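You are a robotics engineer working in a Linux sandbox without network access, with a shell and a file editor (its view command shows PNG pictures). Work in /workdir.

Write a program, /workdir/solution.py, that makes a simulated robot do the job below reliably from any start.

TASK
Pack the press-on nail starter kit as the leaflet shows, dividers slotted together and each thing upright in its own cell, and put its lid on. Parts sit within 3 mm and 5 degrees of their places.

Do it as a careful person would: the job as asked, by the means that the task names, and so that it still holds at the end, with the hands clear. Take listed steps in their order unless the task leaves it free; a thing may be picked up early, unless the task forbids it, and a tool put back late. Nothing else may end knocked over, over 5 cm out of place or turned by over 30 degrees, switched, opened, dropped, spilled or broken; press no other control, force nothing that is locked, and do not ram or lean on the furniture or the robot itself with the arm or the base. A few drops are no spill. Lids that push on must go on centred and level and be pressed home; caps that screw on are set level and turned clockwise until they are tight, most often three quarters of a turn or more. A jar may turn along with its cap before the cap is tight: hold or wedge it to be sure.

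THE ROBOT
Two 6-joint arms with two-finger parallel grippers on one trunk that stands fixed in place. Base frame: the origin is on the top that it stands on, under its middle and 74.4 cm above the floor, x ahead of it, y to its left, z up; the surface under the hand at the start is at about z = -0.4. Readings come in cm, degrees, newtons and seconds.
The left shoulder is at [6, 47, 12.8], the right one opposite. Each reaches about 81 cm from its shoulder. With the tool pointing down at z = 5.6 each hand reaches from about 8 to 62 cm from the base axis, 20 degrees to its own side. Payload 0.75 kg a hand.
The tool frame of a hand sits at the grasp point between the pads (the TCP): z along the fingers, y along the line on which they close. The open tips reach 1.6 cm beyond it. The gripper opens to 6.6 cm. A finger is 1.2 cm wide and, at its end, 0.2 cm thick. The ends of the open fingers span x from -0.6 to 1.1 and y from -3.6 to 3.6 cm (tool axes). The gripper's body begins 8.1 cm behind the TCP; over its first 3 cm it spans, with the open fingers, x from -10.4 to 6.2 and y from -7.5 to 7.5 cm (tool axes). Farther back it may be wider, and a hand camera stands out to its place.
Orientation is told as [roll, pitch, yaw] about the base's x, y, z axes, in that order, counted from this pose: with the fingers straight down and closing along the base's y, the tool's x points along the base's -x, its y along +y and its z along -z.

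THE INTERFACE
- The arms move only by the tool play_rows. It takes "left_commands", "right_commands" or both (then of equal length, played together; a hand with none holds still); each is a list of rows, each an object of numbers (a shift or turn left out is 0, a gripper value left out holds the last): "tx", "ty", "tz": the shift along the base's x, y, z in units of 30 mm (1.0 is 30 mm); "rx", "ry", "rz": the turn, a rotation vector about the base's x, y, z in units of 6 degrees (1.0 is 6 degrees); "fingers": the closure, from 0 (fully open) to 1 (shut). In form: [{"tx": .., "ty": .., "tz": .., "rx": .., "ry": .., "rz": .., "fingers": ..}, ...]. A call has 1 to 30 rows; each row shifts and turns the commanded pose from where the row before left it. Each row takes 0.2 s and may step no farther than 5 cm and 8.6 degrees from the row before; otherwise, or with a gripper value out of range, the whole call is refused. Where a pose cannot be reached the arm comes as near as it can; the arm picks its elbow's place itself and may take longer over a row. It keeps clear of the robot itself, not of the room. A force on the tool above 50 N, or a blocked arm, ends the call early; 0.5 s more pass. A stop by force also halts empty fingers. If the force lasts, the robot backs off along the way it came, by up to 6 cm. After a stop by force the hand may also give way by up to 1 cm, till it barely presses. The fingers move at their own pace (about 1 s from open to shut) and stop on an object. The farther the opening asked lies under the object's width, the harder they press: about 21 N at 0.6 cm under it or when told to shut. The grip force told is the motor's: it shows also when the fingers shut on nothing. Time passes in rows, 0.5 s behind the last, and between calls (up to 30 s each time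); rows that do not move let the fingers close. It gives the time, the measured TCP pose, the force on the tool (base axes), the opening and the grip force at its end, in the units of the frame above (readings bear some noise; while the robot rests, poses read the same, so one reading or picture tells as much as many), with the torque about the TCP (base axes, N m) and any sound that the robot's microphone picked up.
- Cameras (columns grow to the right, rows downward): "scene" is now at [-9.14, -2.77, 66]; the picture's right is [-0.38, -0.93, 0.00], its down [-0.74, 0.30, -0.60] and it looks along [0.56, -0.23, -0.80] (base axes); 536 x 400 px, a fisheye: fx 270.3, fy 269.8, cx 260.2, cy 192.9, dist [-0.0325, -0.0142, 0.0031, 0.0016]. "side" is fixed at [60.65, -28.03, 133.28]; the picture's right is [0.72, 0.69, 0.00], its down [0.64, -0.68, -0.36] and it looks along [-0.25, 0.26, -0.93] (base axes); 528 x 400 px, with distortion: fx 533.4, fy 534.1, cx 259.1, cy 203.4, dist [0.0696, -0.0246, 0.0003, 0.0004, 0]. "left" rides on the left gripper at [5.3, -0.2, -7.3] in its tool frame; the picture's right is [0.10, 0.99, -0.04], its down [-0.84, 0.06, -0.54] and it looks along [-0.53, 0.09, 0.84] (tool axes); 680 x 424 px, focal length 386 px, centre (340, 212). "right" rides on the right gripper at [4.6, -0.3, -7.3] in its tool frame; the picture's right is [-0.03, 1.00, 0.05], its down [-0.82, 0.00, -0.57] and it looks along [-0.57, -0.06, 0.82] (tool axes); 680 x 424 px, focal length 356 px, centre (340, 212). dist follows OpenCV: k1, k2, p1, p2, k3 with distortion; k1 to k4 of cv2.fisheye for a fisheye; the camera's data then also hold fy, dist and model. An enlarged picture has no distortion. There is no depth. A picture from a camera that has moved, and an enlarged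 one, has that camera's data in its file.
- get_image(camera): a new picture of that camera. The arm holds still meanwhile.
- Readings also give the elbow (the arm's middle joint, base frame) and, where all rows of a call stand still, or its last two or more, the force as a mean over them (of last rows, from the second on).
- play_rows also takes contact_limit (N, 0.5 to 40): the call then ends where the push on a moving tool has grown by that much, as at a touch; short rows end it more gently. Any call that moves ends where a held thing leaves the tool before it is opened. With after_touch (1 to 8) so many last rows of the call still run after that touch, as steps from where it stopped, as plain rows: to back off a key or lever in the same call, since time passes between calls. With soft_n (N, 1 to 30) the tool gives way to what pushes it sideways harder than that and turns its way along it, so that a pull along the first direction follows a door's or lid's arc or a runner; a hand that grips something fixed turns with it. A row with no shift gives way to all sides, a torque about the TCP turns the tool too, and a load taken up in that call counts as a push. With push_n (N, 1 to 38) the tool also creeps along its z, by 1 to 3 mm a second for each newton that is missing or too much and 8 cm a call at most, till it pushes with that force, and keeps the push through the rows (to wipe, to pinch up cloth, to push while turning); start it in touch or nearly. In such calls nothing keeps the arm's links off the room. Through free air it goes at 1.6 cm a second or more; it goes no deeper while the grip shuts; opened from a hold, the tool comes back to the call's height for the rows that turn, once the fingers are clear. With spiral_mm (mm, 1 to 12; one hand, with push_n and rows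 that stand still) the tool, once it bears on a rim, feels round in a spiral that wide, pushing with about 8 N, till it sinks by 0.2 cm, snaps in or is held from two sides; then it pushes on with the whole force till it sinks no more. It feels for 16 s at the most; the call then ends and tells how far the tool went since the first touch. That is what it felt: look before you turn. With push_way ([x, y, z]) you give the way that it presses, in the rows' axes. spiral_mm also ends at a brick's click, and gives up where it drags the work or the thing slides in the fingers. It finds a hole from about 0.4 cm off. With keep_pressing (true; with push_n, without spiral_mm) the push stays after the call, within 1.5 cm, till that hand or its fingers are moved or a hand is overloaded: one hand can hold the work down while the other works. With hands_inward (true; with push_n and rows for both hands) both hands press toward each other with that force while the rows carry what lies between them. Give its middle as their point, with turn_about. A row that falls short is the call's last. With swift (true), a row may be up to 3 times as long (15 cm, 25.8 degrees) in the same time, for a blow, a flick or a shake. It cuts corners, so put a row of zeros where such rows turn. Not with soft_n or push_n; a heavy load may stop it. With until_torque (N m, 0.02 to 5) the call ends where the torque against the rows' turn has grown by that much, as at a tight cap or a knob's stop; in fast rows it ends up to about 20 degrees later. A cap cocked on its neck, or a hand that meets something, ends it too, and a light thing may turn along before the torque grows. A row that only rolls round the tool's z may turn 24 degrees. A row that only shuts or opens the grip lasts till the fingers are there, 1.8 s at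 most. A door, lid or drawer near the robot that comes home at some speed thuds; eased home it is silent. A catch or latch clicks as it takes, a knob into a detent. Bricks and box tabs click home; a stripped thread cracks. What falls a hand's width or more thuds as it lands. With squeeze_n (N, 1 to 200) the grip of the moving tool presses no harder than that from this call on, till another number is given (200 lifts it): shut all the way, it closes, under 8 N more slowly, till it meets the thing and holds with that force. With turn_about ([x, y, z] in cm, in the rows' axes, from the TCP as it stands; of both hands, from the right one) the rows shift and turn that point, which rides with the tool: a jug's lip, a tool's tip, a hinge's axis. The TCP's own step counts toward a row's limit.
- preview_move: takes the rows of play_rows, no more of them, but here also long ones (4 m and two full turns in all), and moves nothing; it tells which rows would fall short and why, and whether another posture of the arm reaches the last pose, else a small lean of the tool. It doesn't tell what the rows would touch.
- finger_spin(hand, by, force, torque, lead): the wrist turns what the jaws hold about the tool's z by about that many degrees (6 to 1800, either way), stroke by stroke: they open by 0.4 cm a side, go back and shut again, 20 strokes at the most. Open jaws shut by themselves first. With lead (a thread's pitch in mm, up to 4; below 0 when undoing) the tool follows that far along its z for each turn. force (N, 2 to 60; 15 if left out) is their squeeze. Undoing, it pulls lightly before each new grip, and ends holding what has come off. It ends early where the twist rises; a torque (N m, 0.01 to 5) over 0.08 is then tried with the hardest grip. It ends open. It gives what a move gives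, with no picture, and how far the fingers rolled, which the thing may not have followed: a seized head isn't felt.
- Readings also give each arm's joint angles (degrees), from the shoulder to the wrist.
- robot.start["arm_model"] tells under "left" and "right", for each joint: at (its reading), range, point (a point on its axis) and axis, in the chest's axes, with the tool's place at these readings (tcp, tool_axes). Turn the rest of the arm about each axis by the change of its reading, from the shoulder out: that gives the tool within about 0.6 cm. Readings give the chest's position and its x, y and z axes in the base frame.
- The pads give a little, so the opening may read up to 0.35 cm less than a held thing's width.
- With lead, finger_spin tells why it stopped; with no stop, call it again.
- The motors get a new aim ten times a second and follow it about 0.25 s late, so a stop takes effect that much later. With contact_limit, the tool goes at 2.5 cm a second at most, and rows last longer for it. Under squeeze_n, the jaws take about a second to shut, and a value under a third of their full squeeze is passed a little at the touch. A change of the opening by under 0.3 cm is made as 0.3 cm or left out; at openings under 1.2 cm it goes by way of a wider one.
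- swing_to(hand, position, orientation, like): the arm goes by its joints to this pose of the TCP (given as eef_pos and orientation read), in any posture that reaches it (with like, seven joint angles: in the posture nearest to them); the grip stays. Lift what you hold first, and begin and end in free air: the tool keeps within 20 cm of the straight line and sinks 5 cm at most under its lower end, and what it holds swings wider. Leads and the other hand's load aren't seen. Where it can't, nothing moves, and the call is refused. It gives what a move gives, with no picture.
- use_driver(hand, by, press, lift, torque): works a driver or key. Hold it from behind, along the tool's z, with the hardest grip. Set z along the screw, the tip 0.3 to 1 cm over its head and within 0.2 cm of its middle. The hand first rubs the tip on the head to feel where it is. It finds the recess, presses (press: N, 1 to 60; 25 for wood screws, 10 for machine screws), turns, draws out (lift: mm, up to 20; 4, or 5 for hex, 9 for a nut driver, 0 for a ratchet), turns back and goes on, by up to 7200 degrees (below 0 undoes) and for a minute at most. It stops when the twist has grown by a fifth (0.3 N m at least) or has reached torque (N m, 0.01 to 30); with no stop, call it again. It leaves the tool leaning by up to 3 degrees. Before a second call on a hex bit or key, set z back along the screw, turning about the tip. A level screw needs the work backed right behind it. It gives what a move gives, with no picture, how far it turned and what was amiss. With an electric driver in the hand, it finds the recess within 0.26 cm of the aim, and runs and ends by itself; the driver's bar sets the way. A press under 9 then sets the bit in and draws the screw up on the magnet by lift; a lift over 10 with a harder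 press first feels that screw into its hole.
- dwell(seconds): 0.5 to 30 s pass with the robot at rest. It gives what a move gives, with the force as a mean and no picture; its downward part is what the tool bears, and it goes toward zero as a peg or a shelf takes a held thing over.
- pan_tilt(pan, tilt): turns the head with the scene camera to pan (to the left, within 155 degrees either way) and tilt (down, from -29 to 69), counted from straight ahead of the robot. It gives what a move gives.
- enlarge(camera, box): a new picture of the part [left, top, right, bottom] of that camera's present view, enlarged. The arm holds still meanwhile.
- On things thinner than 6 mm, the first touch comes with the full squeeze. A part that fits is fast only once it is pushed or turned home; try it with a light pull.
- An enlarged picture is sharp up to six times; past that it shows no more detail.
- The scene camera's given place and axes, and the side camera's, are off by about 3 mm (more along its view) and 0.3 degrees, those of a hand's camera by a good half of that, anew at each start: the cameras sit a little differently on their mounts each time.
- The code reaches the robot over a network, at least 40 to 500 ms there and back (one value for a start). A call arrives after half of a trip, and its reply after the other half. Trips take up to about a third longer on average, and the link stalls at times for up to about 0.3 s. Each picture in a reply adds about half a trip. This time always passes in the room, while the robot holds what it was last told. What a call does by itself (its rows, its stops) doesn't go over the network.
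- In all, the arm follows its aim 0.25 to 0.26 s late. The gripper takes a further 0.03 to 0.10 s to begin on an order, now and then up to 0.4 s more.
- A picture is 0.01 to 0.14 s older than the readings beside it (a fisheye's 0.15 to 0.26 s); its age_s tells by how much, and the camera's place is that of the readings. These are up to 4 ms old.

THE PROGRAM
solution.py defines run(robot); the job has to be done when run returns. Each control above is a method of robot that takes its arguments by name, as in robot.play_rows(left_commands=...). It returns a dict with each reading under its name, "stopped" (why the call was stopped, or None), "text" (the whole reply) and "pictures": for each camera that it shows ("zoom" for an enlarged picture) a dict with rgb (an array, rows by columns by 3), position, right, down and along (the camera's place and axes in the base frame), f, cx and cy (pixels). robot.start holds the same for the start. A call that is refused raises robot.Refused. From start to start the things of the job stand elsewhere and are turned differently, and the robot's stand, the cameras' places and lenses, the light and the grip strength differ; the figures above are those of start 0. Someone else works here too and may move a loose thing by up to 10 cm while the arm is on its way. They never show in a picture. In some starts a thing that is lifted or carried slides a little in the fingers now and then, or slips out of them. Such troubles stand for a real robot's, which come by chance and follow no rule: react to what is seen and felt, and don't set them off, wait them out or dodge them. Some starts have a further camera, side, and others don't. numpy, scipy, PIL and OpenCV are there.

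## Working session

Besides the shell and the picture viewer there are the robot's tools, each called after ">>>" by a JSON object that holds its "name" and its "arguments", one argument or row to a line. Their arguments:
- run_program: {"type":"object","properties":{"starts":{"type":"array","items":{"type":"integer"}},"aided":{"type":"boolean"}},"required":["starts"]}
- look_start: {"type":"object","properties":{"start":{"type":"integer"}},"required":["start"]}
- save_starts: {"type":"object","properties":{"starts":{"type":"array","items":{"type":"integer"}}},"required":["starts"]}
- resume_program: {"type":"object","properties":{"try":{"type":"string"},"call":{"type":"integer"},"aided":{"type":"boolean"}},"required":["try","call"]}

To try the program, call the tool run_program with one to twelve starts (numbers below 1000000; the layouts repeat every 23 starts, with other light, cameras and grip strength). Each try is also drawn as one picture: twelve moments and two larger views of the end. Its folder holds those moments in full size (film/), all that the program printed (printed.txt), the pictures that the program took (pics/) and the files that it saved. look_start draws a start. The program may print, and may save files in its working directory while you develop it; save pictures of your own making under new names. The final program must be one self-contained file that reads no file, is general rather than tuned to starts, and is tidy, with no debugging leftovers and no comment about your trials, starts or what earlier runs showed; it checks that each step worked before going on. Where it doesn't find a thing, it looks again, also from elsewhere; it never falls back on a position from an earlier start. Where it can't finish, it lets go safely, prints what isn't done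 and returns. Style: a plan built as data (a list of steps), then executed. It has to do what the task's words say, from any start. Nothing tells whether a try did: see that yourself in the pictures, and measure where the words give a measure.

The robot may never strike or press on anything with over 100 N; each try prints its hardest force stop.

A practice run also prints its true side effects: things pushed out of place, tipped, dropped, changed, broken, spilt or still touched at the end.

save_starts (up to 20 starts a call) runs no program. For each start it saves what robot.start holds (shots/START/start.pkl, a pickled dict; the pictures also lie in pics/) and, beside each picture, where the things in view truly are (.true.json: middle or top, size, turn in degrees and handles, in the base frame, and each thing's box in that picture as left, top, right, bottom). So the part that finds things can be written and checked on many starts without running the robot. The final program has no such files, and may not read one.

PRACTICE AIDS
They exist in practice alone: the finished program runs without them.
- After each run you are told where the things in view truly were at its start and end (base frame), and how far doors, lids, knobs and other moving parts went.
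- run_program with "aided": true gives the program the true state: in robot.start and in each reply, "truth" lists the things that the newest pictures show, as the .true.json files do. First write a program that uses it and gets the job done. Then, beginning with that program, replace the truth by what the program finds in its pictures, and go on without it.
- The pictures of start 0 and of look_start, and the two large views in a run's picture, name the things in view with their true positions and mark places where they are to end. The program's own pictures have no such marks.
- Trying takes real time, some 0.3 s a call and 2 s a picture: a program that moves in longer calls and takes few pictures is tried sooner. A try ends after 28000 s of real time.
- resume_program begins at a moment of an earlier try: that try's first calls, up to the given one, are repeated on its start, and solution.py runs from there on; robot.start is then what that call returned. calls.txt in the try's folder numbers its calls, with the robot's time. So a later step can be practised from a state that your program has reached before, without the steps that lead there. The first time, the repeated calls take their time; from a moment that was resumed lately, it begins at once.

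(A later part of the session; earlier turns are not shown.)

```bash
cd /workdir && cat src/40_arm.py src/45_plan.py
```

```text
# ---------------------------------------------------------------- the arms

DOWN = twist([0, 0, 0, 0, np.pi, 0])
JOINT_AXES = (2, 1, 1, 2, 1, 2)
FULL_OPENING = 6.6
TIP, PAD_MIDDLE = 1.56, 0.3

# In the tool's frame: the rail, the housing, the camera and the wrist.
BULK = Shape([block((-3, 3), (-7.8, 7.8), (-10.4, -7.4)), block((-10.8, -3), (-2.6, 2.6), (-17, -10.5)),
              block((3, 6.9), (-1.3, 1.3), (-9.6, -6.8)), block((-3.8, 2.8), (-2.8, 2.8), (-22, -10.4))])
# Cross sections of a finger: z, the span in x, and the span outward from its pad.
FINGER = np.array([(TIP, -0.23, 0.79, 0.03, 0.16), (-2.4, -1.8, 1.72, 0.48, 1.45),
                   (-4.3, -2.3, 3.0, 0.6, 2.3), (-6.5, -2.6, 3.0, 0.75, 2.65)])


def finger_points(opening, side, sections=FINGER):
    return np.array([(x, side * (opening / 2 + y), z) for z, low, high, inner, outer in sections
                     for x in (low, (low + high) / 2, high) for y in (inner, outer)])


class Trouble(Exception):
    """Something is not as it should be for going on."""


class Linkage:
    """An arm as its readings have it. Angles count from an arm that points straight up."""

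    def __init__(self, start, hand):
        model = start["arm_model"][hand]
        points = np.array([model["point"][k] for k in (1, 3, 5)] + [model["tcp"]])
        self.shoulder = start["chest position"] + points[0] @ np.array(start["chest axes"])
        self.upper, self.fore, self.hand = norm(np.diff(points, axis=0))

    def frames(self, q):
        """The frame of each joint and, last, that of the tool."""
        pose, frames = at(*self.shoulder), []
        for angle, axis, length in zip(q, JOINT_AXES, (0, self.upper, self.fore, 0, 0, self.hand)):
            frames.append(pose @ twist(angle * np.eye(6)[3 + axis]))
            pose = frames[-1] @ at(z=length)
        return np.array(frames + [pose])

    def pose(self, q):
        return self.frames(q)[-1]

    def solve(self, pose):
        """Joint angles for a tool pose; the elbow comes out straight if it is out of reach."""
        upper, fore = self.upper, self.fore
        wrist = pose[:3, 3] - self.hand * pose[:3, 2] - self.shoulder
        bend = np.arccos(np.clip((wrist @ wrist - upper ** 2 - fore ** 2) / (2 * upper * fore), -1, 1))
        lean = np.arctan2(norm(wrist[:2]), wrist[2]) - np.arctan2(fore * np.sin(bend), upper + fore * np.cos(bend))
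        swing = np.arctan2(wrist[1], wrist[0])
        rest = twist([0, 0, 0, 0, -lean - bend, 0]) @ at(yaw=-swing) @ pose
        return np.array([swing, lean, bend, np.arctan2(rest[1, 2], rest[0, 2]),
                         np.arccos(np.clip(rest[2, 2], -1, 1)), np.arctan2(rest[2, 1], -rest[2, 0])])

    def jacobian(self, q):
        """Per joint: the tool's shift in the base's axes and its turn in its own."""
        frames = self.frames(q)
        axes = frames[range(6), :3, JOINT_AXES]
        return np.hstack([np.cross(axes, frames[6, :3, 3] - frames[:6, :3, 3]), axes @ frames[6, :3, :3]]).T

    def levers(self, q):
        """The lever that the arm's weight has on each joint, in forearm lengths."""
        frames = self.frames(q)
        axes = frames[range(6), :3, JOINT_AXES]
        arms = apply(frames[6], [0, 0, -self.hand / 2]) - frames[:6, :3, 3]
        arms[1] += 0.55 * (frames[2, :3, 3] - frames[1, :3, 3])
        return (axes[:, 0] * arms[:, 1] - axes[:, 1] * arms[:, 0]) / self.fore


class Calibration:
    """Where the tool truly is for given readings; a Kalman filter fed by the hand camera."""

    OFFSET, FLEX, BASE, TOOL, LOCAL = (slice(k, k + 6) for k in range(0, 30, 6))
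    SPREAD = np.concatenate([
        np.array([0.8, 0.8, 0.8, 2.5, 2.5, 2.5]) * DEG, np.array([0, 0.4, 0.4, 1, 1, 0]) * DEG,
        [0.6] * 3 + [0.4 * DEG] * 3, [0.06] * 3 + [0.25 * DEG] * 3, [0.06] * 3 + [0.15 * DEG] * 3, [0.01]])

    def __init__(self, linkage):
        self.linkage, self.q = linkage, np.zeros(6)
        self.state, self.covariance = np.zeros(len(self.SPREAD)), np.diag(self.SPREAD ** 2)

    def pose(self, q, change=0.0):
        state = self.state + change
        pose = self.linkage.pose(q + state[self.OFFSET] + state[self.FLEX] * self.linkage.levers(q))
        pose[:3, 3] *= 1 + state[-1]
        return twist(state[self.BASE]) @ pose @ twist(state[self.TOOL] + state[self.LOCAL])

    def solve(self, pose):
        state = self.state
        pose = inverse(twist(state[self.BASE])) @ pose @ inverse(twist(state[self.TOOL] + state[self.LOCAL]))
        pose[:3, 3] /= 1 + state[-1]
        q = self.linkage.solve(pose) - state[self.OFFSET]
        return q - state[self.FLEX] * self.linkage.levers(q)

    def sensitivity(self):
        back = inverse(self.pose(self.q))
        return np.array([untwist(back @ self.pose(self.q, 1e-5 * e)) for e in np.eye(len(self.state))]).T / 1e-5

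    def predict(self, q):
        """Lets the local correction fade with the way gone. Returns the tool's pose and covariance."""
        kept = np.ones(len(self.state))
        kept[self.LOCAL] = 0.93 * np.exp(-np.sum(((q - self.q) / [0.5, 0.7, 0.7, 1, 1, 2]) ** 2))
        self.q, self.state = q, self.state * kept
        self.covariance = self.covariance * np.outer(kept, kept) + np.diag((1 - kept ** 2) * self.SPREAD ** 2)
        sensitivity = self.sensitivity()
        return self.pose(q), sensitivity @ self.covariance @ sensitivity.T

    def correct(self, pose, covariance):
        """Takes in the tool's pose and covariance from a fit that began with the prediction."""
        sensitivity = self.sensitivity()
        predicted = sensitivity @ self.covariance @ sensitivity.T
        gain = self.covariance @ sensitivity.T @ np.linalg.inv(predicted)
        self.state = self.state + gain @ untwist(inverse(self.pose(self.q)) @ pose)
        self.state = self.state + gain @ untwist(inverse(self.pose(self.q)) @ pose)
        self.covariance = self.covariance - gain @ (predicted - covariance) @ gain.T


class Motors:
    """Turns wanted joint angles into rows, leading each joint by its sag and its friction.

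    Both are learnt from the readings, and so is the commanded pose, which the robot does not tell.
    """

    SAG, FRICTION = slice(6, 12), slice(12, 18)

    def __init__(self, linkage, q):
        self.linkage = linkage
        self.state = np.r_[np.zeros(6), 0, 0.59, 0.56, 1.5, 1.5, 0, 0.26, 0.58, 0.46, 0.11, 0.1, 0.32] * DEG
        self.covariance = np.diag((0.15 * self.state) ** 2)
        self.anchor(q, 0.3)

    def anchor(self, q, doubt):
        """Guesses the commanded pose anew from where the arm rests."""
        self.command = self.linkage.pose(q + 0.8 * self.state[self.SAG] * self.linkage.levers(q))
        self.covariance = block_diag(np.diag([doubt] * 3 + [1.5 * doubt * DEG] * 3) ** 2, self.covariance[6:, 6:])
        self.direction = np.zeros(6)

    def rows(self, q, path):
        rows = []
        for aim in path:
            self.direction = np.sign(aim - q) * (np.abs(aim - q) > np.array([4, 5, 6, 8, 8, 12]) * 0.01 * DEG)
            q = np.where(self.direction, aim, q)
            lead = self.state[self.SAG] * self.linkage.levers(aim) + self.state[self.FRICTION] * self.direction
            command = self.linkage.pose(aim + lead)
            step = np.r_[(command - self.command)[:3, 3] / 3, untwist(command @ inverse(self.command))[3:] / (6 * DEG)]
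            pieces = int(max(norm(step[:3]) / 1.6, norm(step[3:]) / 1.4)) + 1
            rows += [dict(zip(("tx", "ty", "tz", "rx", "ry", "rz"), map(float, step / pieces)))] * pieces
            self.command = command
        return rows

    def learn(self, before, q):
        """Learns from how far the joints that have just moved freely trail the command."""
        to_joints = np.linalg.inv(self.linkage.jacobian(q))
        model = np.hstack([-to_joints, np.diag(self.linkage.levers(q)), np.diag(self.direction)])
        noise = to_joints @ np.diag([0.05] * 3 + [0.1 * DEG] * 3) ** 2 @ to_joints.T + np.eye(6) * (0.11 * DEG) ** 2
        self.covariance[:6, :6] += np.diag([0.015] * 3 + [0.02 * DEG] * 3) ** 2
        surprise = wrap(self.linkage.solve(self.command) - q) - model @ self.state
        expected = model @ self.covariance @ model.T + noise
        use = ((q - before) * self.direction > 0.1 * DEG) & (surprise ** 2 < 12 * expected.diagonal())
        if use.any():
            gain = self.covariance @ model[use].T @ np.linalg.inv(expected[np.ix_(use, use)])
            self.state = self.state + gain @ surprise[use]
            self.covariance = self.covariance - gain @ model[use] @ self.covariance
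            self.command = at(*self.state[:3]) @ self.command @ twist([0, 0, 0, *self.state[3:6]])
            self.state[:6] = 0


class Arm:
    """One arm with its gripper and camera. Poses given to it are true ones."""

    def __init__(self, robot, hand):
        self.robot, self.hand = robot, hand
        self.linkage = Linkage(robot.start, hand)
        self.calibration = Calibration(self.linkage)
        self.tool, self.held, self.grasp = Body(np.eye(4)), None, None
        self.read(robot.start)
        self.motors = Motors(self.linkage, self.q)
        self.mount = inverse(self.tool.pose) @ View(robot.start["pictures"][hand]).pose
        self.rest = at(*self.linkage.shoulder * [1, 0.96, 0] + [20, 0, 28]) @ DOWN

    def read(self, reply):
        pose = at(*reply[self.hand + "_eef_pos"])
        pose[:3, :3] = Rotation.from_euler("xyz", reply[self.hand + "_orientation"], degrees=True).as_matrix()
        self.q = self.linkage.solve(pose @ DOWN)
        self.tool.pose = self.calibration.pose(self.q)
        self.opening = reply[self.hand + "_gripper_width"]

    def play(self, rows, **options):
        try:
            reply = self.robot.play_rows(**{self.hand + "_commands": rows}, **options)
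            self.read(reply)
            reason = reply["stopped"]
        except self.robot.Refused as refusal:
            reason = refusal
        if reason:
            self.motors.anchor(self.q, 1.0)
            raise Trouble(f"the {self.hand} arm stopped: {reason}")

    def follow(self, path, touching=False):
        """Goes through these joint angles, one row each."""
        before = self.q
        rows = self.motors.rows(self.q, path)
        for first in range(0, len(rows), 30):
            self.play(rows[first:first + 30])
        if not touching:
            self.motors.learn(before, self.q)

    def line(self, start, end, pace):
        """Joint angles along a straight line, at a pace in cm a row."""
        shift, turn = end[:3, 3] - start[:3, 3], untwist(inverse(start) @ end)[3:]
        count = int(max(norm(shift), norm(turn) * 20) / pace) + 1
        return [self.calibration.solve(at(*share * shift) @ start @ twist([0, 0, 0, *share * turn]))
                for share in np.arange(1, count + 1) / count]

    def move(self, pose, pace=1.0, touching=False):
        self.follow(self.line(self.tool.pose, pose, pace), touching)

    def align(self, pose, points, play, offset=np.eye(4), pace=1.0):
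        """Brings a frame, offset from the tool, to a pose, until its points are right within a play along its axes."""
        self.move(pose @ inverse(offset), pace)
        goal, extra = self.calibration.solve(pose @ inverse(offset)), np.zeros(6)
        for patience in np.linspace(1, 1.8, 10):
            if np.all(np.abs(apply(inverse(pose) @ self.tool.pose @ offset, points) - points) < np.multiply(play, patience)):
                break
            before = self.q
            self.follow([goal + extra])
            stuck = (goal - self.q) * np.sign(goal - before) > 0.5 * np.abs(goal - before)
            extra = np.clip(extra + 0.6 * (goal - self.q), -0.3 * DEG, 0.3 * DEG) * stuck

    def set_fingers(self, opening):
        if abs(opening - self.opening) > 0.15:
            self.play([{"fingers": float(np.clip(1 - opening / FULL_OPENING, 0, 1))}])

    def shut(self):
        """Shuts the fingers slowly, so that nothing is jolted, and then grips firmly."""
        for squeeze in (5, 200):
            self.play([{"fingers": 1.0}], squeeze_n=squeeze)

    def view(self):
        view = View(self.robot.get_image(camera=self.hand)["pictures"][self.hand])
        view.pose, view.parent = self.mount, self.tool
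        return view

    def hide_fingers(self, view, margin):
        for side, sections in itertools.product(SIDES, zip(FINGER, FINGER[1:])):
            view.hide(apply(self.tool.pose, finger_points(self.opening, side, sections)), margin)

    def hide(self, view):
        """Marks what the whole arm covers in a head view."""
        self.hide_fingers(view, 0.002 * view.f)
        for solid in BULK.solids:
            view.hide(apply(self.tool.pose, solid), 0.002 * view.f)
        joints = self.linkage.frames(self.q)[[1, 2, 4], :3, 3]
        ball = 4.5 * unit(np.array(list(itertools.product((-1, 0, 1), repeat=3))))
        for ends in (joints[:2], joints[1:]):
            view.hide((ends[:, None] + ball).reshape(-1, 3), 1)

    def find_mount(self):
        """Corrects the camera's place on the gripper by the outlines of the open fingers."""
        view, scene = self.view(), Scene()
        scene.ground, scene.tones["finger"] = tone(np.full((2, 2, 3), 170)), tone([COLOURS["finger"]] * 2)
        fingers = Body(np.eye(4), Shape([(finger_points(self.opening, s, FINGER[:2]), "finger") for s in SIDES]), self.tool)
        for side in SIDES:
            view.hide(apply(self.tool.pose, finger_points(self.opening, side, FINGER[1:])), 8)
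        fit(scene, [(view, fingers)], {view: np.diag([0.16] * 3 + [0.2 * DEG] * 3) ** 2}, (26, 18, 12, 8, 5, 3, 2, 2))
        found = support(view, scene.edges(view, fingers), 2.5).mean() > 0.5
        if found:
            self.mount = view.pose
        return found


# ---------------------------------------------------------------- choosing grasps and ways

# pose: the tool in the part's frame; opening: of the fingers before and after they hold it.
Grasp = namedtuple("Grasp", "pose width opening")
# A pose to leave a part in, at an extra cost, coming down by some rise.
End = namedtuple("End", "extra pose rise step")
Route = namedtuple("Route", "cost arm grasp source destination end", defaults=[None] * 5)
BULK_POINTS = np.vstack([np.linspace(*BULK.points[ends], 6) for ends in BULK.ends])
FINGER_SECTIONS = np.vstack([np.linspace(*FINGER[:2], 10), np.linspace(*FINGER[1:3], 4)[1:], FINGER[3]])
CONTACT = 0.6


def alike(part, pose):
    """All poses in which the part looks as it does in this one."""
    turns = part.kind.turns or 24
    return [pose @ at(yaw=2 * np.pi * k / turns) for k in range(turns)]


def grasps(part, tilts):
    flips = (0, np.pi) if part.kind.turns == 1 else (0,)
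    for grip, flip, tilt in itertools.product(part.kind.grips, flips, tilts):
        spot = at(grip.x * part.scale, 0, grip.z * part.scale + CONTACT, grip.yaw + flip)
        pose = spot @ twist([0, 0, 0, 0, tilt, 0]) @ DOWN @ at(-PAD_MIDDLE, 0, CONTACT - TIP)
        width = grip.width * part.scale
        yield Grasp(pose, width, max(width + 0.7, 1.3))


def clearance(points, obstacles, enough):
    """The least distance from these points to the obstacles, up to what is enough."""
    for body in obstacles:
        near = points[norm(points - body.middle()) < body.shape.radius + enough]
        if len(near):
            enough = min(enough, body.shape.distance(apply(inverse(body.world()), near)).min())
    return enough


def strain(arm, pose):
    """How awkward a tool pose is for an arm; infinite if it is out of its range."""
    _, _, bend, roll, pitch, spin = np.abs(arm.calibration.solve(pose)) / DEG
    if not (24 < bend < 135 and roll < 110 and 22 < pitch < 119 and spin < 165):
        return np.inf
    return (max(45 - bend, 0) / 12) ** 2 + (max(35 - pitch, 0) / 10) ** 2 + (max(spin - 150, 0) / 15) ** 2


class Planner:
    """Weighs the ways of moving one part, with everything else where it is now."""

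    def __init__(self, scene, arms, part):
        self.arms, self.part, self.costs = arms, part, {}
        self.obstacles = [body for body in scene.bodies if not body.rides_on(part)] + [Body(np.eye(4), STANDS)]
        self.obstacles.append(Body(at(z=scene.table), Shape([block((-20, 90), (-70, 70), (-5, 0))])))

    def cost(self, arm, pose, opening, rise):
        """How poor a pose is for gripping or letting go, if the tool must rise so far from it."""
        key = (arm.hand, pose.round(3).tobytes(), opening, rise)
        if key not in self.costs:
            cost = max(strain(arm, pose), strain(arm, at(z=rise) @ pose))
            if cost < np.inf:
                fingers = np.vstack([finger_points(opening, side, FINGER_SECTIONS) for side in SIDES])
                finger_room = clearance(apply(pose, fingers), self.obstacles, 0.6)
                bulk_room = clearance(apply(pose, BULK_POINTS), self.obstacles, 2.5)
                cost += ((0.6 - finger_room) / 0.4) ** 4 + (2.5 - bulk_room) ** 2
                cost += (np.arccos(min(-pose[2, 2], 1)) / (28 * DEG)) ** 2
                housing_in_view = max(unit(pose[:2, 3] + [9, 0]) @ unit(pose[:2, 0]) + 0.4, 0)
                cost += 1.2 * housing_in_view ** 2 + 0.1 * (1 + pose[0, 0])
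                cost += np.inf if finger_room < -0.15 or bulk_room < 0.6 else 0
            self.costs[key] = cost
        return self.costs[key]

    def best_end(self, arm, grasp, ends):
        """The least cost of a grasp at any of the ends, with the part's pose and the end for it."""
        return min(((end.extra + self.cost(arm, pose @ grasp.pose, grasp.opening, end.rise), pose, end)
                    for end in ends if end.extra < np.inf for pose in alike(self.part, end.pose)),
                   key=lambda entry: entry[0])

    def route(self, source, ends, holder=None):
        """The best arm and grasp for taking the part from a pose to one of the ends."""
        if holder:
            grasp = holder.grasp._replace(pose=inverse(self.part.pose))
            leaving, *end = self.best_end(holder, grasp, ends)
            return Route(leaving, holder, grasp, source, *end)
        best = Route(np.inf)
        tilts = (0, 12, -12, 24, -24, 34, -34) if source[2, 2] > 0.7 else (35, -35, 45, -45, 55, -55)
        for arm, grasp in itertools.product(self.arms, grasps(self.part, np.array(tilts) * DEG)):
            taking, start, _ = self.best_end(arm, grasp, [End(0, source, 7.0, None)])
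            if taking < best.cost:
                leaving, *end = self.best_end(arm, grasp, ends)
                if taking + leaving < best.cost:
                    best = Route(taking + leaving, arm, grasp, start, *end)
        return best


def sweep(arm, start, end):
    """Joint angles for a smooth swing between two poses that does not dip on the way."""
    first, last = arm.calibration.solve(start), arm.calibration.solve(end)
    turn = np.abs(last - first) / DEG
    count = int(1.3 * max(norm(end[:3, 3] - start[:3, 3]) / 3.8, (turn[0] + turn[5]) / 8, turn.max() / 7)) + 1
    path = []
    for time in np.arange(1, count + 1) / count:
        share = time - np.sin(2 * np.pi * time) / 20
        pose = arm.calibration.pose(first + share * (last - first))
        pose[2, 3] = start[2, 3] + share * (end[2, 3] - start[2, 3])
        path.append(arm.calibration.solve(pose))
    return path


def way(scene, arm, end):
    """Joint angles that take the tool up, over everything and clear of the leaflet, and down to a pose."""
    load = np.vstack([finger_points(arm.opening, side) for side in SIDES])
    if arm.held:
        load = np.vstack([load, apply(arm.held.pose, arm.held.shape.points)])
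    standing = [body for body in scene.bodies if not body.rides_on(arm.tool)]
    tall = [body for body in standing if body.name == "leaflet"] + [Body(np.eye(4), STANDS)]
    top = max([apply(body.world(), body.shape.points)[:, 2].max() for body in standing if body not in tall], default=0)
    start = arm.tool.pose
    first, last = (at(z=max(top + 2 - apply(pose, load)[:, 2].min(), 0)) @ pose for pose in (start, end))
    best = (-np.inf, None)
    for back in (0, 5, 10, 15):
        turning_x = max(first[0, 3], last[0, 3]) - back
        stops = [first] + [at(x=turning_x - pose[0, 3]) @ pose for pose in (first, last) if pose[0, 3] > turning_x] + [last]
        path = [q for ends in zip(stops, stops[1:]) for q in sweep(arm, *ends)]
        room = [clearance(apply(arm.calibration.pose(q), np.vstack([load, BULK_POINTS])), tall, 3.0) for q in path]
        best = max(best, (min(room) - 0.05 * back, path), key=lambda entry: entry[0])
        if min(room) == 3.0:
            break
    rise = arm.line(start, first, 1.2) if first[2, 3] > start[2, 3] else []
    sink = arm.line(last, end, 1.2) if last[2, 3] > end[2, 3] else []
    return rise + best[1] + sink
```

```bash
cd /workdir && cat src/50_job.py src/dbg.py
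```

```text
# ---------------------------------------------------------------- the plan

# Put a part on a base, at a goal in the base's frame, passing through gates on the way down.
Step = namedtuple("Step", "part base goal gates")
# At this height above its goal the part enters something narrow, with so much play along its
# x and y. Skewed by some yaw, a divider has more play at the box's rim.
Gate = namedtuple("Gate", "height play skew", defaults=[0.0])

CELL_THINGS = ["glue", "oil", "buffer block", "lotion", "base coat", "top coat", "remover", "glitter"]
CASES = ["red case", "blue case"]
# Where the leaflet's panels 4, 5 and 7 show what is in each cell and pocket, from left to right.
CELL_SPOTS = [(805, 155), (846, 163), (885, 168), (927, 183), (73, 407), (115, 416), (156, 430), (198, 440)]
POCKET_SPOTS = [(585, 368), (658, 385)]


def make_plan(cells, pockets):
    """The leaflet's steps in nominal sizes, in stages that are each checked before they are covered."""
    ribs, cell = Gate(3.2, (0.15, 0.09)), [Gate(6.2, (0.2, 0.2)), Gate(3.2, (0.15, 0.15)), Gate(0.5, (0.07, 0.07))]
    snug = (0.06, 0.06)
    return [
        [Step("long divider", "box", at(0, 0, FLOOR), [Gate(6.2, (0.12, 0.3), 14 * DEG), ribs])],
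        [Step(f"short divider {k + 1}", "box", at(x * PITCH, 0, FLOOR, 90 * DEG),
              [Gate(6.2, (0.1, 0.2), 20 * DEG), ribs, Gate(1.6, (0.1, 0.12))]) for k, x in enumerate((0, 1, -1))],
        [Step(name, "box", at((k % 4 - 1.5) * PITCH, 2.3 if k < 4 else -2.3, FLOOR), cell)
         for k, name in enumerate(cells)],
        [Step("upper tier", "box", at(0, 0, RIM - 0.45), [Gate(0.45, snug)])],
        [Step(name, "upper tier", at(x, 0, 0.8), [Gate(2.3, snug), Gate(0.65, snug)])
         for x, name in zip((-4.55, 4.55), pockets)],
        [Step("lid", "upper tier", at(0, 0, 1.4), [Gate(1.7, snug)])],
    ]


def read_leaflet(scene, view, leaflet, spots, names):
    """Which of the named things the leaflet shows at each spot, by their colours."""
    patches = [apply(leaflet.pose, on_leaflet(square_grid(6, 2) + spot) * leaflet.scale) for spot in spots]
    seen = np.median(tone(lookup(view.rgb, view.project(patches))), 1)
    known = np.array([scene.tones[KINDS[name].solids[0][1]][1] for name in names])
    return [names[k] for k in linear_sum_assignment(norm((seen[:, None] - known)[..., 1:]) ** 2)[1]]


# ---------------------------------------------------------------- keeping track of things

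def corners(part):
    """The corners of a part's bounding box; those at even places are the lower ones."""
    return np.array(block(*zip(part.shape.low, part.shape.high))[0])


def follow_slide(scene, views, part, frame, angle):
    """Slides a part in the x-z plane of a frame, and turns it about the y axis, if the views clearly ask for it."""
    pitches = np.unique(square_grid(angle, 0.16 / part.shape.radius))
    shifts = np.insert(square_grid(1.8, 0.15), 1, 0, axis=1)
    poses = [frame @ twist([0, 0, 0, 0, pitch, 0]) @ inverse(frame) @ part.world() for pitch in pitches]
    shifts, scores = shifts @ frame[:3, :3].T, np.zeros((len(poses), len(shifts)))
    for view in views:
        edges = scene.edges(view, part, 4 + part.shape.radius / 2)
        slope_map = slopes(view, 0.06 * view.f / norm(part.middle() - view.world()[:3, 3]))
        for k, pose in enumerate(poses if len(edges.local) else []):
            points = apply(pose, edges.local)
            normal = across(view, points, edges.along @ pose[:3, :3].T)[1]
            scores[k] += edge_scores(slope_map, view.project(points + shifts[:, None]), normal, edges.step) * len(points)
    k, j = np.unravel_index(scores.argmax(), scores.shape)
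    if scores[k, j] > 3 + 1.1 * scores[np.abs(pitches) * part.shape.radius < 0.25][:, norm(shifts) < 0.25].max():
        part.place(at(*shifts[j]) @ poses[k])


class Bench:
    """The robot, and what it knows of the things before it."""

    def __init__(self, robot):
        self.robot, self.scene = robot, Scene()
        self.arms = [Arm(robot, "left"), Arm(robot, "right")]
        self.parts = {name: Part(name, 1.0 if name == "leaflet" else 0.96) for name in KINDS}
        self.head = None

    def holder(self, part):
        return next((arm for arm in self.arms if arm.held is part), None)

    def missing(self):
        return [part for part in self.parts.values() if part not in self.scene.bodies]

    def stack(self, part):
        """The part and those that it stands on, from the bottom up."""
        return [*self.stack(part.parent), part] if part else []

    def park(self, arm):
        if norm((arm.tool.pose - arm.rest)[:3, 3]) > 5:
            arm.follow(way(self.scene, arm, arm.rest))

    def travel(self, arm, pose):
        for other in self.arms:
            if other is not arm:
                self.park(other)
        arm.follow(way(self.scene, arm, pose))

    def overview(self):
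        for arm in self.arms:
            self.park(arm)
        return self.head.panorama()

    def survey(self):
        """Finds the leaflet and the box, whose size gives that of the kit, and then the other parts."""
        scene, leaflet, box = self.scene, self.parts["leaflet"], self.parts["box"]
        for pan, tilt in ((0, 55), (8, 50), (-8, 60)):
            self.head, scene.bodies = Head(self.robot, pan, tilt), []
            view = self.overview()
            map_ground(scene, view)
            for part, finder in ((leaflet, find_leaflet), (box, find)):
                if finder(scene, view, part) > PRESENT:
                    size_up(scene, view, part)
                    scene.bodies.append(part)
            if len(scene.bodies) == 2:
                break
        else:
            raise Trouble("the box or the leaflet is not in sight")
        for part in self.missing():
            part.resize(box.scale)
        self.search(view)
        for part in scene.bodies:
            learn_tones(scene, view, part)
        map_ground(scene, view)

    def search(self, view, least=PRESENT):
        """Looks all over a view for the missing parts, first as standing, then as fallen."""
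        scene, wanted = self.scene, self.missing()
        for fallen, part in itertools.product((False, True), wanted):
            if part not in scene.bodies and find(scene, view, part, fallen) > least:
                scene.bodies.append(part)
        for part in wanted:
            if part in scene.bodies:
                set_height(view, part, scene.table if part.name == "box" else ground_level(scene, view, part))
                fit(scene, [(view, part)], {part: spread(part, 1, 0, 0, 0.1)}, (3, 2))

    def lose(self, part):
        self.scene.bodies.remove(part)
        part.attach(None)

    def take_stock(self):
        """Checks, with the arms aside, that all is where it is thought to be, and looks for what is not."""
        view, box = self.overview(), self.parts["box"]
        for part in self.scene.bodies[1:]:
            if not part.parent and not self.locate(view, part):
                self.lose(part)
        self.search(view, 1.8 * PRESENT)
        for arm, x, y in ((0, 42, 24), (0, 38, 6), (1, 38, -14)):
            if self.missing():
                self.travel(self.arms[arm], at(x, y, 22) @ DOWN)
                self.search(self.head.balanced(self.hand_view(self.arms[arm])), 1.8 * PRESENT)
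        self.search(view)
        view = self.head_view([box], 3)
        packed = [part for part in self.scene.bodies if part.rides_on(box) and "divider" not in part.name]
        fit(self.scene, [(view, part) for part in packed], {part: self.looseness(part) for part in packed})

    def locate(self, view, part):
        """Follows a standing part to its place nearby. False if a head view has a good sight of it not being there."""
        scene, turns = self.scene, bool(part.kind.turns)
        if shown_pixels(scene, view, part)[2] < 0.4:
            return True
        found = [(PRESENT * (0.8 + 0.06 * part.shape.radius), part.pose)]
        fit(scene, [(view, part)], {part: spread(part, 0.3, 0, 0, 3 * DEG * turns)})
        found.append((presence(scene, view, part), part.pose))
        if found[1][0] < 0.4:
            settle(scene, view, part, 1.5, np.arange(-10, 11, 2) * DEG if turns else [0])
            found.append((presence(scene, view, part) - 0.05, part.pose))
        part.pose = max(found, key=lambda entry: entry[0])[1]
        return part.pose is not found[0][1]

    def head_view(self, parts, margin=1.5):
        """An enlarged view of these parts, with what the arms cover marked."""
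        points = np.vstack([apply(part.world(), corners(part)) for part in parts])
        view = self.head.zoom(np.vstack([points + margin, points - margin]))
        for arm in self.arms:
            arm.hide(view)
        return view

    def hand_view(self, arm):
        view = arm.view()
        arm.hide_fingers(view, 7)
        return view

    def looseness(self, part):
        """How far a part may be from where it is thought to be, as a covariance."""
        if part.parent in self.scene.bodies and part.name not in CELL_THINGS:
            return spread(part, 0.05, 0.12, 1.5 * DEG, 1 * DEG)
        if not self.holder(part):
            return spread(part, 0.25, 0.03 if part.parent else 0.12, 0.3 * DEG, 2 * DEG * bool(part.kind.turns))
        to_part = inverse(part.pose)
        transfer = np.array([untwist(to_part @ twist(1e-4 * e) @ part.pose) for e in np.eye(6)]).T / 1e-4
        transfer[5] *= bool(part.kind.turns)
        slide = np.diag([0.15, 0.04, 0.15, 0.7 * DEG, 2 * DEG, 0.7 * DEG])
        return transfer @ slide ** 2 @ transfer.T + 1e-8 * np.eye(6)

    def look(self, arm, parts, rival=None):
        """Measures the tool and these parts in one fit to the hand camera and the head camera.

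        A rival is another pose that the last of the parts may have.
        """
        scene, head, hand = self.scene, self.head_view(parts), self.hand_view(arm)
        standing, last = [part for part in parts if part is not arm.held], parts[-1]
        for part in standing:
            if not part.parent and not self.locate(head, part):
                raise Trouble(f"the {part.name} is not where it was")
        arm.tool.pose, covariance = arm.calibration.predict(arm.q)
        before = {body: body.pose for body in [arm.tool, *parts]}
        if covariance[3:, 3:].trace() > (1.5 * DEG) ** 2:
            swivel(scene, hand, standing, 8 * DEG)
        elif last is arm.held:
            follow_slide(scene, (hand, head), last, arm.tool.pose @ at(PAD_MIDDLE, 0, TIP - CONTACT), 25 * DEG)
        elif parts == [last]:
            level = at(*last.middle()) @ twist([0, 0, 0, np.pi / 2, 0, 0])
            follow_slide(scene, (hand, head), last, level, 6 * DEG * bool(last.kind.turns))
        free = {arm.tool: covariance} | {part: self.looseness(part) for part in parts}
        sights = list(itertools.product((hand, head), parts))
        fitted = fit(scene, sights, free, (12, 10, 8, 5, 3, 2), {arm.tool: before[arm.tool]})
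        if rival is not None:
            first = (1.15 * clarity(scene, (hand, head), [last]), last.pose)
            last.pose = rival
            fit(scene, [(hand, last), (head, last)], {last: free[last]})
            last.pose = max(first, (clarity(scene, (hand, head), [last]), last.pose), key=lambda entry: entry[0])[1]
        if clarity(scene, [hand], standing) < 0.25:
            for body in free:
                body.pose = before[body]
            raise Trouble(f"the hand camera does not show the {standing[0].name}")
        arm.calibration.correct(arm.tool.pose, fitted[arm.tool])

    def calibrate(self, arm):
        """Looks at the things on the arm's side, and at the box, from several postures."""
        shoulder, box = arm.linkage.shoulder, self.parts["box"]
        side = np.sign(shoulder[1])
        own = [part for part in self.scene.bodies[1:] if side * (part.middle() - box.middle())[1] > 12] or [box]
        mounted = arm.find_mount()
        for parts, yaw, height in ((own, 0, 18), (own, 50, 12), (own, -80, 15), ([box], -80, 13), ([box], 0, 15)):
            middle = np.mean([part.middle() for part in parts], 0)
            pose = at(*middle[:2], height, side * yaw * DEG) @ at(x=-5) @ DOWN
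            reach = pose[:2, 3] - shoulder[:2]
            pose[:2, 3] = shoulder[:2] + unit(reach) * np.clip(norm(reach), 24, 54)
            self.travel(arm, pose)
            mounted = mounted or arm.find_mount()
            self.look(arm, parts)

    def free_spots(self, part):
        """Poses on the bare table, between the arms, where a part can wait for another grasp."""
        scene, view = self.scene, self.head.reference
        steep = norm(slopes(view, 1.0).reshape(*view.clear.shape, -1))
        cell = 0.25
        rough = lookup(cv2.dilate(steep, np.ones((3, 3))), map_pixels(view, scene.table, cell)) > 0.1
        room = ndimage.distance_transform_edt(~rough) * cell
        rows, columns = np.nonzero(room[::4, ::4] > 1.5)
        places = MAP_CORNER + np.c_[columns, rows]
        stretch = np.max([norm(places - arm.linkage.shoulder[:2]) for arm in self.arms], 0)
        order = np.argsort(stretch + 3 * np.maximum(13 - norm(places), 0))
        foot = np.array(list(itertools.product(*np.linspace(part.shape.low, part.shape.high, 5).T[:2], [0])))
        others = [body for body in scene.bodies if body is not part]
        spots = []
        for place, yaw in itertools.product(places[order[:600]], np.array([90, 60, 120]) * DEG):
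            pose = at(*place, scene.table, yaw)
            points = apply(pose, foot)
            if (len(spots) < 8 and all(norm(spot[:2, 3] - place) > 3.5 for spot in spots)
                    and lookup(room, (points[:, :2] - MAP_CORNER) / cell).min() > 1.0
                    and clearance(points + UP, others, 2.0) == 2.0):
                spots.append(pose)
        return spots


# ---------------------------------------------------------------- doing the job

class Job(Bench):
    def goal(self, step):
        """A step's goal at the kit's true size, as a frame that rides on its base."""
        goal = Body(step.goal.copy(), parent=self.parts.get(step.base))
        goal.pose[:3, 3] *= goal.parent.scale if goal.parent else 1
        return goal

    def is_done(self, step, within):
        part, goal = self.parts[step.part], self.goal(step)
        if part.parent is not goal.parent:
            return False
        miss = inverse(goal.pose) @ part.pose
        angle = norm(untwist(miss)[3:6 if part.kind.turns else 5])
        return norm((apply(miss, part.shape.middle) - part.shape.middle) * [1, 1, 0.8]) < within and angle < 4 * DEG

    def pick(self, part, route):
        arm, grasp = route.arm, route.grasp
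        part.place(route.source)

        def above(height):
            pose = part.world() @ grasp.pose
            return pose @ at(z=height / pose[2, 2])

        tips = np.vstack([finger_points(grasp.opening, side, FINGER[:1]) for side in SIDES])
        arm.set_fingers(FULL_OPENING)
        self.travel(arm, above(5.5))
        self.look(arm, self.stack(part))
        arm.set_fingers(grasp.opening)
        arm.align(above(2.2), tips, (0.3, 0.15, 0.4))
        arm.align(above(0), tips, (0.15, 0.06 if grasp.width < 1 else 0.1, 0.2), pace=0.6)
        arm.shut()
        if not 0.25 * grasp.width < arm.opening or not -0.45 < arm.opening - grasp.width < 0.3:
            raise Trouble(f"the fingers did not get the {part.name}")
        part.attach(arm.tool)
        part.pose = twist(untwist(part.pose @ grasp.pose) * [1, 0, 1, 0, 1, 0]) @ inverse(grasp.pose)
        arm.held, arm.grasp = part, grasp
        lifted = at(z=1.2) @ above(0)
        arm.follow(arm.line(arm.tool.pose, lifted, 0.25) + arm.line(lifted, at(z=3) @ lifted, 0.8))
        self.look(arm, [part])

    def let_go(self, arm, base):
        arm.held.attach(base)
        arm.held = None
        arm.set_fingers(arm.grasp.opening)
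        free = arm.tool.pose @ at(z=6 / arm.tool.pose[2, 2])
        aside = free @ at(y=2.5 * np.sign((arm.linkage.shoulder - free[:3, 3]) @ free[:3, 1]))
        arm.follow(arm.line(arm.tool.pose, free, 0.6) + arm.line(free, aside, 1.0))
        arm.set_fingers(FULL_OPENING)

    def seat(self, arm, goal, gates):
        """Lowers the held part through its gates to a goal, and lets go."""
        part, feet, supports = arm.held, corners(arm.held)[::2], self.stack(goal.parent)

        def above(height, skew=0.0, nudge=(0, 0)):
            return goal.world() @ at(*nudge, height, skew)

        def bring(pose, pace=0.4):
            arm.move(pose @ inverse(part.pose), pace, touching=True)

        gates = [gate._replace(height=gate.height * part.scale) for gate in gates]
        nudges = {gate: iter(0.08 * np.array([(0, 0), (0, 0), (1, 0), (0, 1), (-1, 0), (0, -1)])) for gate in gates}
        self.travel(arm, above(gates[0].height + 1.4, gates[0].skew) @ inverse(part.pose))
        for _ in range(20):
            self.look(arm, [*supports, part])
            heights = apply(inverse(above(0)) @ part.world(), feet)[:, 2]
            gate = next((gate for gate in gates if gate.height < heights.max() + 0.2), None)
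            if gate is None:
                bring(above(-0.25))
                self.let_go(arm, goal.parent)
                released, part.pose = part.pose, goal.pose
                self.look(arm, [*supports, part], released)
                return
            if heights.min() < gate.height + 0.25:
                bring(above(gate.height + 0.9))
                continue
            nudge = next(nudges[gate], None)
            if nudge is None:
                break
            arm.align(above(gate.height + 0.5, gate.skew, nudge), feet, (*gate.play, 0.25), part.pose, 0.6)
            bring(above(max(gate.height - 0.8, -0.25), gate.skew, nudge))
            if gate.skew:
                bring(above(gate.height - 1.6), 0.6)
        raise Trouble(f"the {part.name} does not go in")

    def waiting_places(self, step):
        """Steps that leave the part where it can be grasped anew, each with its cost."""
        part = self.parts[step.part]
        places = [(9 if "divider" in part.name else 3, Step(step.part, None, spot, [Gate(0.5, (0.2, 0.2))]))
                  for spot in self.free_spots(part)]
        if part.kind is SHORT_DIVIDER:
            taken = [other.pose[0, 3] for other in self.scene.bodies if other.kind is part.kind and other.parent]
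            places += [(2, step._replace(goal=at(x, 0, FLOOR, 90 * DEG)))
                       for x in (-PITCH, PITCH) if all(abs(x - other) > 2 for other in taken)]
        return places

    def carry_out(self, step):
        """Brings a part to its goal or, if no grasp serves for that, to a place where another one does."""
        part = self.parts[step.part]
        for name in (step.part, step.base):
            if self.parts[name] in self.missing():
                raise Trouble(f"the {name} is not in sight")

        def end(extra, step):
            return End(extra, self.goal(step).world(), step.gates[0].height + 2, step)

        planner = Planner(self.scene, self.arms, part)
        ends = [end(0, step)]
        if planner.route(part.world(), ends, self.holder(part)).cost > 7:
            ends += [end(extra + planner.route(end(0, wait).pose, ends).cost, wait)
                     for extra, wait in self.waiting_places(step)]
        route = planner.route(part.world(), ends, self.holder(part))
        if route.cost == np.inf:
            raise Trouble(f"no arm can bring the {part.name} to its place")
        goal = self.goal(route.end.step)
        goal.place(route.destination)
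        if not self.holder(part):
            self.pick(part, route)
        self.seat(route.arm, goal, route.end.step.gates)
        part.pose = min(alike(part, part.pose), key=lambda pose: abs(yaw_of(inverse(step.goal) @ pose)))

    def recover(self):
        """Frees the hands of what they do not really hold, and finds out where everything is."""
        for arm in self.arms:
            arm.read(self.robot.dwell(seconds=0.5))
            if arm.held and arm.opening < max(0.25 * arm.grasp.width, arm.grasp.width - 0.5):
                self.lose(arm.held)
                arm.held = None
            if not arm.held and arm.opening < FULL_OPENING - 0.3:
                arm.set_fingers(max(arm.opening + 0.5, 1.3))
                self.park(arm)
                arm.set_fingers(FULL_OPENING)
        self.take_stock()

    def persist(self, action, *arguments):
        """Does something; after trouble, it takes stock and tries again."""
        for attempt in range(5):
            try:
                if attempt:
                    self.recover()
                return action(*arguments)
            except Trouble as trouble:
                last = trouble
        raise last

    def complete(self, stage):
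        """Carries out the steps of a stage until a check of them all finds them done."""
        for within in (0.2, 0.25, 0.3):
            for step in stage:
                for _ in range(3):
                    if not self.is_done(step, within):
                        self.persist(self.carry_out, step)
            self.persist(self.take_stock)
            if all(self.is_done(step, within + 0.05) for step in stage):
                return
        raise Trouble("a part does not stay in its place")


def run(robot):
    job = Job(robot)
    job.survey()
    view, leaflet = job.head.reference, job.parts["leaflet"]
    plan = make_plan(read_leaflet(job.scene, view, leaflet, CELL_SPOTS, CELL_THINGS),
                     read_leaflet(job.scene, view, leaflet, POCKET_SPOTS, CASES))
    for arm in reversed(job.arms):
        job.persist(job.calibrate, arm)
    for stage in plan:
        job.complete(stage)


# ---- development wrapper: logs every call
import pickle as _pk, time as _tm, os as _os, traceback as _tb
np.set_printoptions(precision=2,suppress=True,linewidth=250,floatmode='fixed',legacy='1.25')
class _Rec:
    def __init__(s, robot):
        s._r=robot; s.Refused=robot.Refused; s.start=robot.start; s.log=[('start',{},s._strip(robot.start))]; s.t0=_tm.time()
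    def _strip(s,r):
        d={k:v for k,v in r.items() if k!='pictures'}
        d['pictures']={c:{a:b for a,b in p.items() if a!='rgb'} for c,p in r.get('pictures',{}).items()}
        return d
    def __getattr__(s,name):
        f=getattr(s._r,name)
        def g(**kw):
            try: r=f(**kw)
            except s.Refused as e:
                s.log.append((name,kw,{'refused':str(e)})); raise
            d=s._strip(r); d['wall']=_tm.time()-s.t0
            s.log.append((name,kw,d))
            if r.get('stopped'): _T('STOPPED',r['stopped'])
            for l in r.get('text','').split('\n'):
                if 'sound' in l or 'heard' in l: _T('SOUND',l)
            return r
        return g
_G={'trace':[],'hook':None,'fit':None}
def _T(*a): _G['trace'].append(f"{len(_G['rec'].log)-1} "+' '.join('%.2f'%x if isinstance(x,(float,np.floating)) else str(x) for x in a))
def _d(P):
    d=untwist(P); return '[%.1f %.1f %.1f|%.1f %.1f %.1f]'%(*d[:3]*10,*d[3:]/DEG)
def _wrap(cls,name,f):
    o=getattr(cls,name); setattr(cls,name,lambda *a,**k:f(o,*a,**k))
_fit=fit
def fit(scene,sights,free,*a,**k):
    if len(free)>1: _G['fit']=sights
    return _fit(scene,sights,free,*a,**k)
_pres=presence
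def presence(scene,view,body):
    r=_pres(scene,view,body); _G.setdefault('pres',{})[body.name]=r; return r
def _i(P):
    d=untwist(P); return '[%.0f %.0f %.0f|%.0f %.0f %.0f]'%tuple(np.rint(np.r_[d[:3]*10,d[3:]/DEG])+0.0)
def _rel(job,p):
    M=inverse(job.goal(_G['steps'][p.name]).world())@p.world()
    M=M@at(yaw=-yaw_of(M)) if not p.kind.turns else min(alike(p,M),key=lambda P:abs(yaw_of(P)))
    return M
def _look(o,job,arm,parts,*a,**k):
    t=arm.tool.pose; b=[p.pose for p in parts]; _G['fit']=None; _G['pres']={}; _G['job']=job
    try: return o(job,arm,parts,*a,**k)
    finally:
        S=_G['fit'] or []; V=list(dict.fromkeys(v for v,_ in S))
        def sup(v,p):
            s=support(v,job.scene.edges(v,p),2); return '%d'%(100*s.mean()) if len(s)>8 else '-'
        def ch(P):
            d=untwist(P); return _i(P) if norm(d[:3])>.15 or norm(d[3:])>1.2*DEG else ''
        _T(' look',_i(inverse(t)@arm.tool.pose) if norm((t-arm.tool.pose)[:3,3])>.15 else '',
           *[f"{p.name[:3]}{ch(p.pose@inverse(q) if p is arm.held else inverse(q)@p.pose)} {'/'.join(sup(v,p) for v in V)}{' p%d'%(100*_G['pres'][p.name]) if p.name in _G['pres'] else ''}" for p,q in list(zip(parts,b))[-3:]],
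           'rel'+_i(_rel(job,parts[-1]))+_true(job,parts[-1]) if len(parts)>=2 and parts[-1].name in _G['steps'] else '')
        if _G['hook']: _G['hook'](job,arm,parts,S,V)
_wrap(Bench,'look',_look); _G['steps']={}
def _co(o,job,step,*a):
    _G['steps'][step.part]=step; _G['job']=job; _T('STEP',step.part); return o(job,step,*a)
_wrap(Job,'carry_out',_co)
def _ts(o,job,*a,**k):
    b={n:p.world() for n,p in job.parts.items()}; _G['pres']={}; _G['job']=job
    try: return o(job,*a,**k)
    finally:
        _T('STOCK','missing',[p.name for p in job.missing()],'moved',[(n,p.middle().round(1).tolist(),round(p.world()[2,2],1)) for n,p in job.parts.items() if norm((p.world()-b[n])[:3,3])>.4],
           *[f"{n[:3]}{_i(_rel(job,job.parts[n]))}p{100*_G['pres'].get(n,0):.0f}" for n in list(_G['steps'])[_G.get('k',0):]])
_wrap(Bench,'take_stock',_ts)
def _cp(o,job,*a,**k):
    _G['k']=len(_G['steps']); return o(job,*a,**k)
_wrap(Job,'complete',_cp)
def _pick(o,job,part,route):
    f=lambda P:'(%.0f %.0f yaw %.0f bend %.0f)'%(*P[:2,3],yaw_of(P@DOWN)/DEG,route.arm.calibration.solve(P)[2]/DEG)
    _T('pick',route.arm.hand,route.cost,'tilt %.0f'%(np.arccos(min(1,-route.grasp.pose[2,2]))/DEG),f(route.source@route.grasp.pose),f(route.destination@route.grasp.pose)); return o(job,part,route)
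_wrap(Job,'pick',_pick)
def _al(o,arm,pose,points,play,offset=np.eye(4),*a,**k):
    n=len(_G['rec'].log); r=o(arm,pose,points,play,offset,*a,**k); n=len(_G['rec'].log)-n
    if n>5: _T('  align',n,_i(inverse(pose)@arm.tool.pose@offset))
    return r
_wrap(Arm,'align',_al)
def _sf(o,arm,*a,**k):
    t=arm.tool.pose; r=o(arm,*a,**k); _T('  grip',float(arm.opening)); return r
_wrap(Arm,'shut',_sf)
def _lg(o,job,*a,**k):
    _T('  letgo'); return o(job,*a,**k)
_wrap(Job,'let_go',_lg)
_fs=follow_slide
def follow_slide(scene,views,part,*a):
    b=part.pose; r=_fs(scene,views,part,*a)
    if part.pose is not b: _T('  SLIDE',_i(inverse(b)@part.pose))
    return r
_ti=Trouble.__init__
def _tr(s,*a): _T('TROUBLE',*a); _ti(s,*a)
Trouble.__init__=_tr
_run=run
def run(robot):
    rec=_G['rec']=_Rec(robot)
    try: _run(rec)
    except Exception as e: _T('CRASH','' if isinstance(e,Trouble) else ' < '.join(f'{f.name}:{f.lineno}' for f in _tb.extract_tb(e.__traceback__)[::-1][:8])+repr(e)); print('CRASH',repr(e)[:200])
    finally:
        open('trace.txt','w').write('\n'.join(_G['trace'])+'\n')
        _pk.dump(rec.log,open('log.pkl','wb')); print('wall',round(_tm.time()-rec.t0),'cpu',round(_tm.process_time()))
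_TN={'starter kit box':'box','bow lid':'lid','mini glue bottle':'glue','mini oil bottle':'oil','mini buffer block':'buffer block','mini lotion bottle':'lotion','base coat bottle':'base coat','top coat bottle':'top coat','mini remover bottle':'remover','glitter vial':'glitter','nail case':'red case'}
def _true(job,p):
    L=[t for n,k,r in _G['rec'].log[-2:] for t in r.get('truth',[])]
    B=[t for t in L if t['name']=='starter kit box']; Q=[t for t in L if p.name.startswith(_TN.get(t['name'],t['name'])) or (t['name']=='nail case' and 'case' in p.name)]
    if not B or not Q: return ''
    b=B[-1]; q=min(Q,key=lambda t:norm(t['centre']-p.middle()))
    want=apply(inverse(job.parts['box'].world())@job.goal(_G['steps'][p.name]).world(),p.shape.middle)
    G=inverse(job.parts['box'].world())@job.goal(_G['steps'][p.name]).world()
    d=(apply(inverse(at(*b['centre'][:2],b['foot_top_z'][0],b['yaw']*DEG)),q['centre'])-want)@G[:3,:3]
    return 'T[%.0f %.0f %.0f|%d]'%(*np.rint(d*10)+0.0,q.get('tilt',0))
```

```bash
cd /workdir && cat tools/ed.py tools/replay.py tools/build.sh; ls runs | tail; tail -20 runs/013_start7/trace.txt
```

```text
import glob
def sub(old,new,count=1):
    hits=[f for f in sorted(glob.glob('/workdir/src/[0-9]*.py')) if old in open(f).read()]
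    assert len(hits)==1,(hits,old[:80])
    s=open(hits[0]).read(); assert count==0 or s.count(old)==count,(s.count(old),old[:80])
    open(hits[0],'w').write(s.replace(old,new))
def redef(head,new):
    """replaces the def/class starting with head (with its indentation) by new"""
    hits=[f for f in sorted(glob.glob('/workdir/src/[0-9]*.py')) if '\n'+head in open(f).read()]
    assert len(hits)==1,(hits,head)
    L=open(hits[0]).read().split('\n'); I=[k for k,l in enumerate(L) if l.startswith(head)]; assert len(I)==1,head; i=I[0]; ind=len(head)-len(head.lstrip()); j=i+1
    while j<len(L) and (not L[j].strip() or len(L[j])-len(L[j].lstrip())>ind): j+=1
    e=j
    while not L[j-1].strip(): j-=1
    if new.strip(): L[i:j]=new.strip('\n').split('\n')
    else: L[i:e]=[]
    open(hits[0],'w').write('\n'.join(L).rstrip('\n')+'\n')
"""replay(rundir, stop=None, hook=None) -> namespace of the run's own solution.py, fed with logged replies"""
import sys,pickle,glob,os,cv2,numpy as np
sys.path.insert(0,'/workdir/tools'); from mont import mont
class Stop(BaseException): pass
class Fake:
    class Refused(Exception): pass
    def __init__(s,d,stop):
        s.log=pickle.load(open(d+'/log.pkl','rb')); s.i=0; s.stop=stop; s.d=d
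        s.files=sorted([f for f in glob.glob(d+'/pics/*.png') if not os.path.basename(f).startswith('000_')],key=lambda f:int(os.path.basename(f).split('_')[0])); s.start=s.reply(0)
    def reply(s,i):
        r=dict(s.log[i][2]); r['pictures']={c:{**p,'rgb':cv2.imread(s.files.pop(0) if i else f'{s.d}/pics/000_{c}.png')[:,:,::-1].copy()} for c,p in r.get('pictures',{}).items()}
        return r
    def __getattr__(s,n):
        def f(**kw):
            s.i+=1
            if s.i>=len(s.log) or (s.stop and s.i>s.stop): raise Stop
            if s.log[s.i][0]!=n: print('DIVERGED at',s.i,n,s.log[s.i][0]); raise Stop
            if 'refused' in s.log[s.i][2]: raise s.Refused(s.log[s.i][2]['refused'])
            return s.reply(s.i)
        return f
def replay(d,stop=None,hook=None,src=None,pre=None):
    G={'__name__':'sol'}; exec(compile(open(src or d+'/solution.py').read(),'sol','exec'),G)
    rec=G['_G']['rec']=G['_Rec'](Fake(d,stop))
    if hook: G['_G']['hook']=lambda *a:hook(G,len(rec.log)-1,*a)
    if pre: pre(G)
    try: G['_run'](rec)
    except Stop: pass
    except G['Trouble'] as e: print('trouble',e)
    return G
def draw(G,scene,v,bodies,sc=1,crop=None):
    im=cv2.resize(np.clip(v.rgb[:,:,::-1],0,255).astype('u1'),None,fx=sc,fy=sc)
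    cs,_=cv2.findContours(cv2.resize((v.clear<.5).astype('u1'),None,fx=sc,fy=sc),cv2.RETR_LIST,cv2.CHAIN_APPROX_SIMPLE); cv2.drawContours(im,cs,-1,(0,255,255),1)
    for b in bodies:
        e=scene.edges(v,b); s=G['support'](v,e)
        for p,q in zip(G['placed'](v,e)[1],s): cv2.circle(im,tuple(int(x) for x in np.rint(((p+.5)*sc-.5)*8)),8,(0,255,0) if q>.3 else (255,0,0),-1,cv2.LINE_AA,3)
    return im
def save(ims,cols=2,sc=1,labels=None): cv2.imwrite('/workdir/pics/m.png',mont(ims,cols,sc,labels)); print('written')
if __name__=='__main__':
    d=sys.argv[1]; want=[int(x) for x in sys.argv[2].split(',')]; sc=float(sys.argv[3]) if len(sys.argv)>3 else .8; ims=[]
    def hook(G,i,job,arm,parts,S,V):
        if i in want:
            for v in V: ims.append(draw(G,job.scene,v,[p for u,p in S if u is v]))
    replay(d,max(want),hook); save(ims,2,sc)
cd /workdir; cat src/[0-9]*.py > final.py; cat final.py src/dbg.py > solution.py; python3 -m py_compile solution.py && wc -l final.py
010_start3
011_start3
012_start2
012_start3
012_start4
012_start7
013_start2
013_start3
013_start4
013_start7
640 TROUBLE the glue does not go in
652 STOCK missing [] moved [('glue', [25.5, 45.3, 27.0], 0.9)] glu[-348 -161 249|-24 0 0]p0
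652 STEP glue
656   SLIDE [4 0 -9|0 16 0]
656  look  glu[-7 0 13|0 16 0] 50/- 
659  look  glu 25/- 
670   align 11 [0 -2 5|-1 0 0]
673  look  glu 22/0 
684   align 11 [0 -3 5|-1 0 0]
687  look  glu 23/0 
698   align 11 [0 -2 5|-1 0 0]
701  look  glu 24/0 
712   align 11 [-1 -2 5|-1 0 0]
715  look  glu 24/0 
726   align 11 [0 -1 4|-1 0 0]
729  look  glu 24/0 
740   align 11 [-1 -1 4|0 0 0]
743  look  glu 25/0 
743 TROUBLE the glue does not go in
743 CRASH 
```

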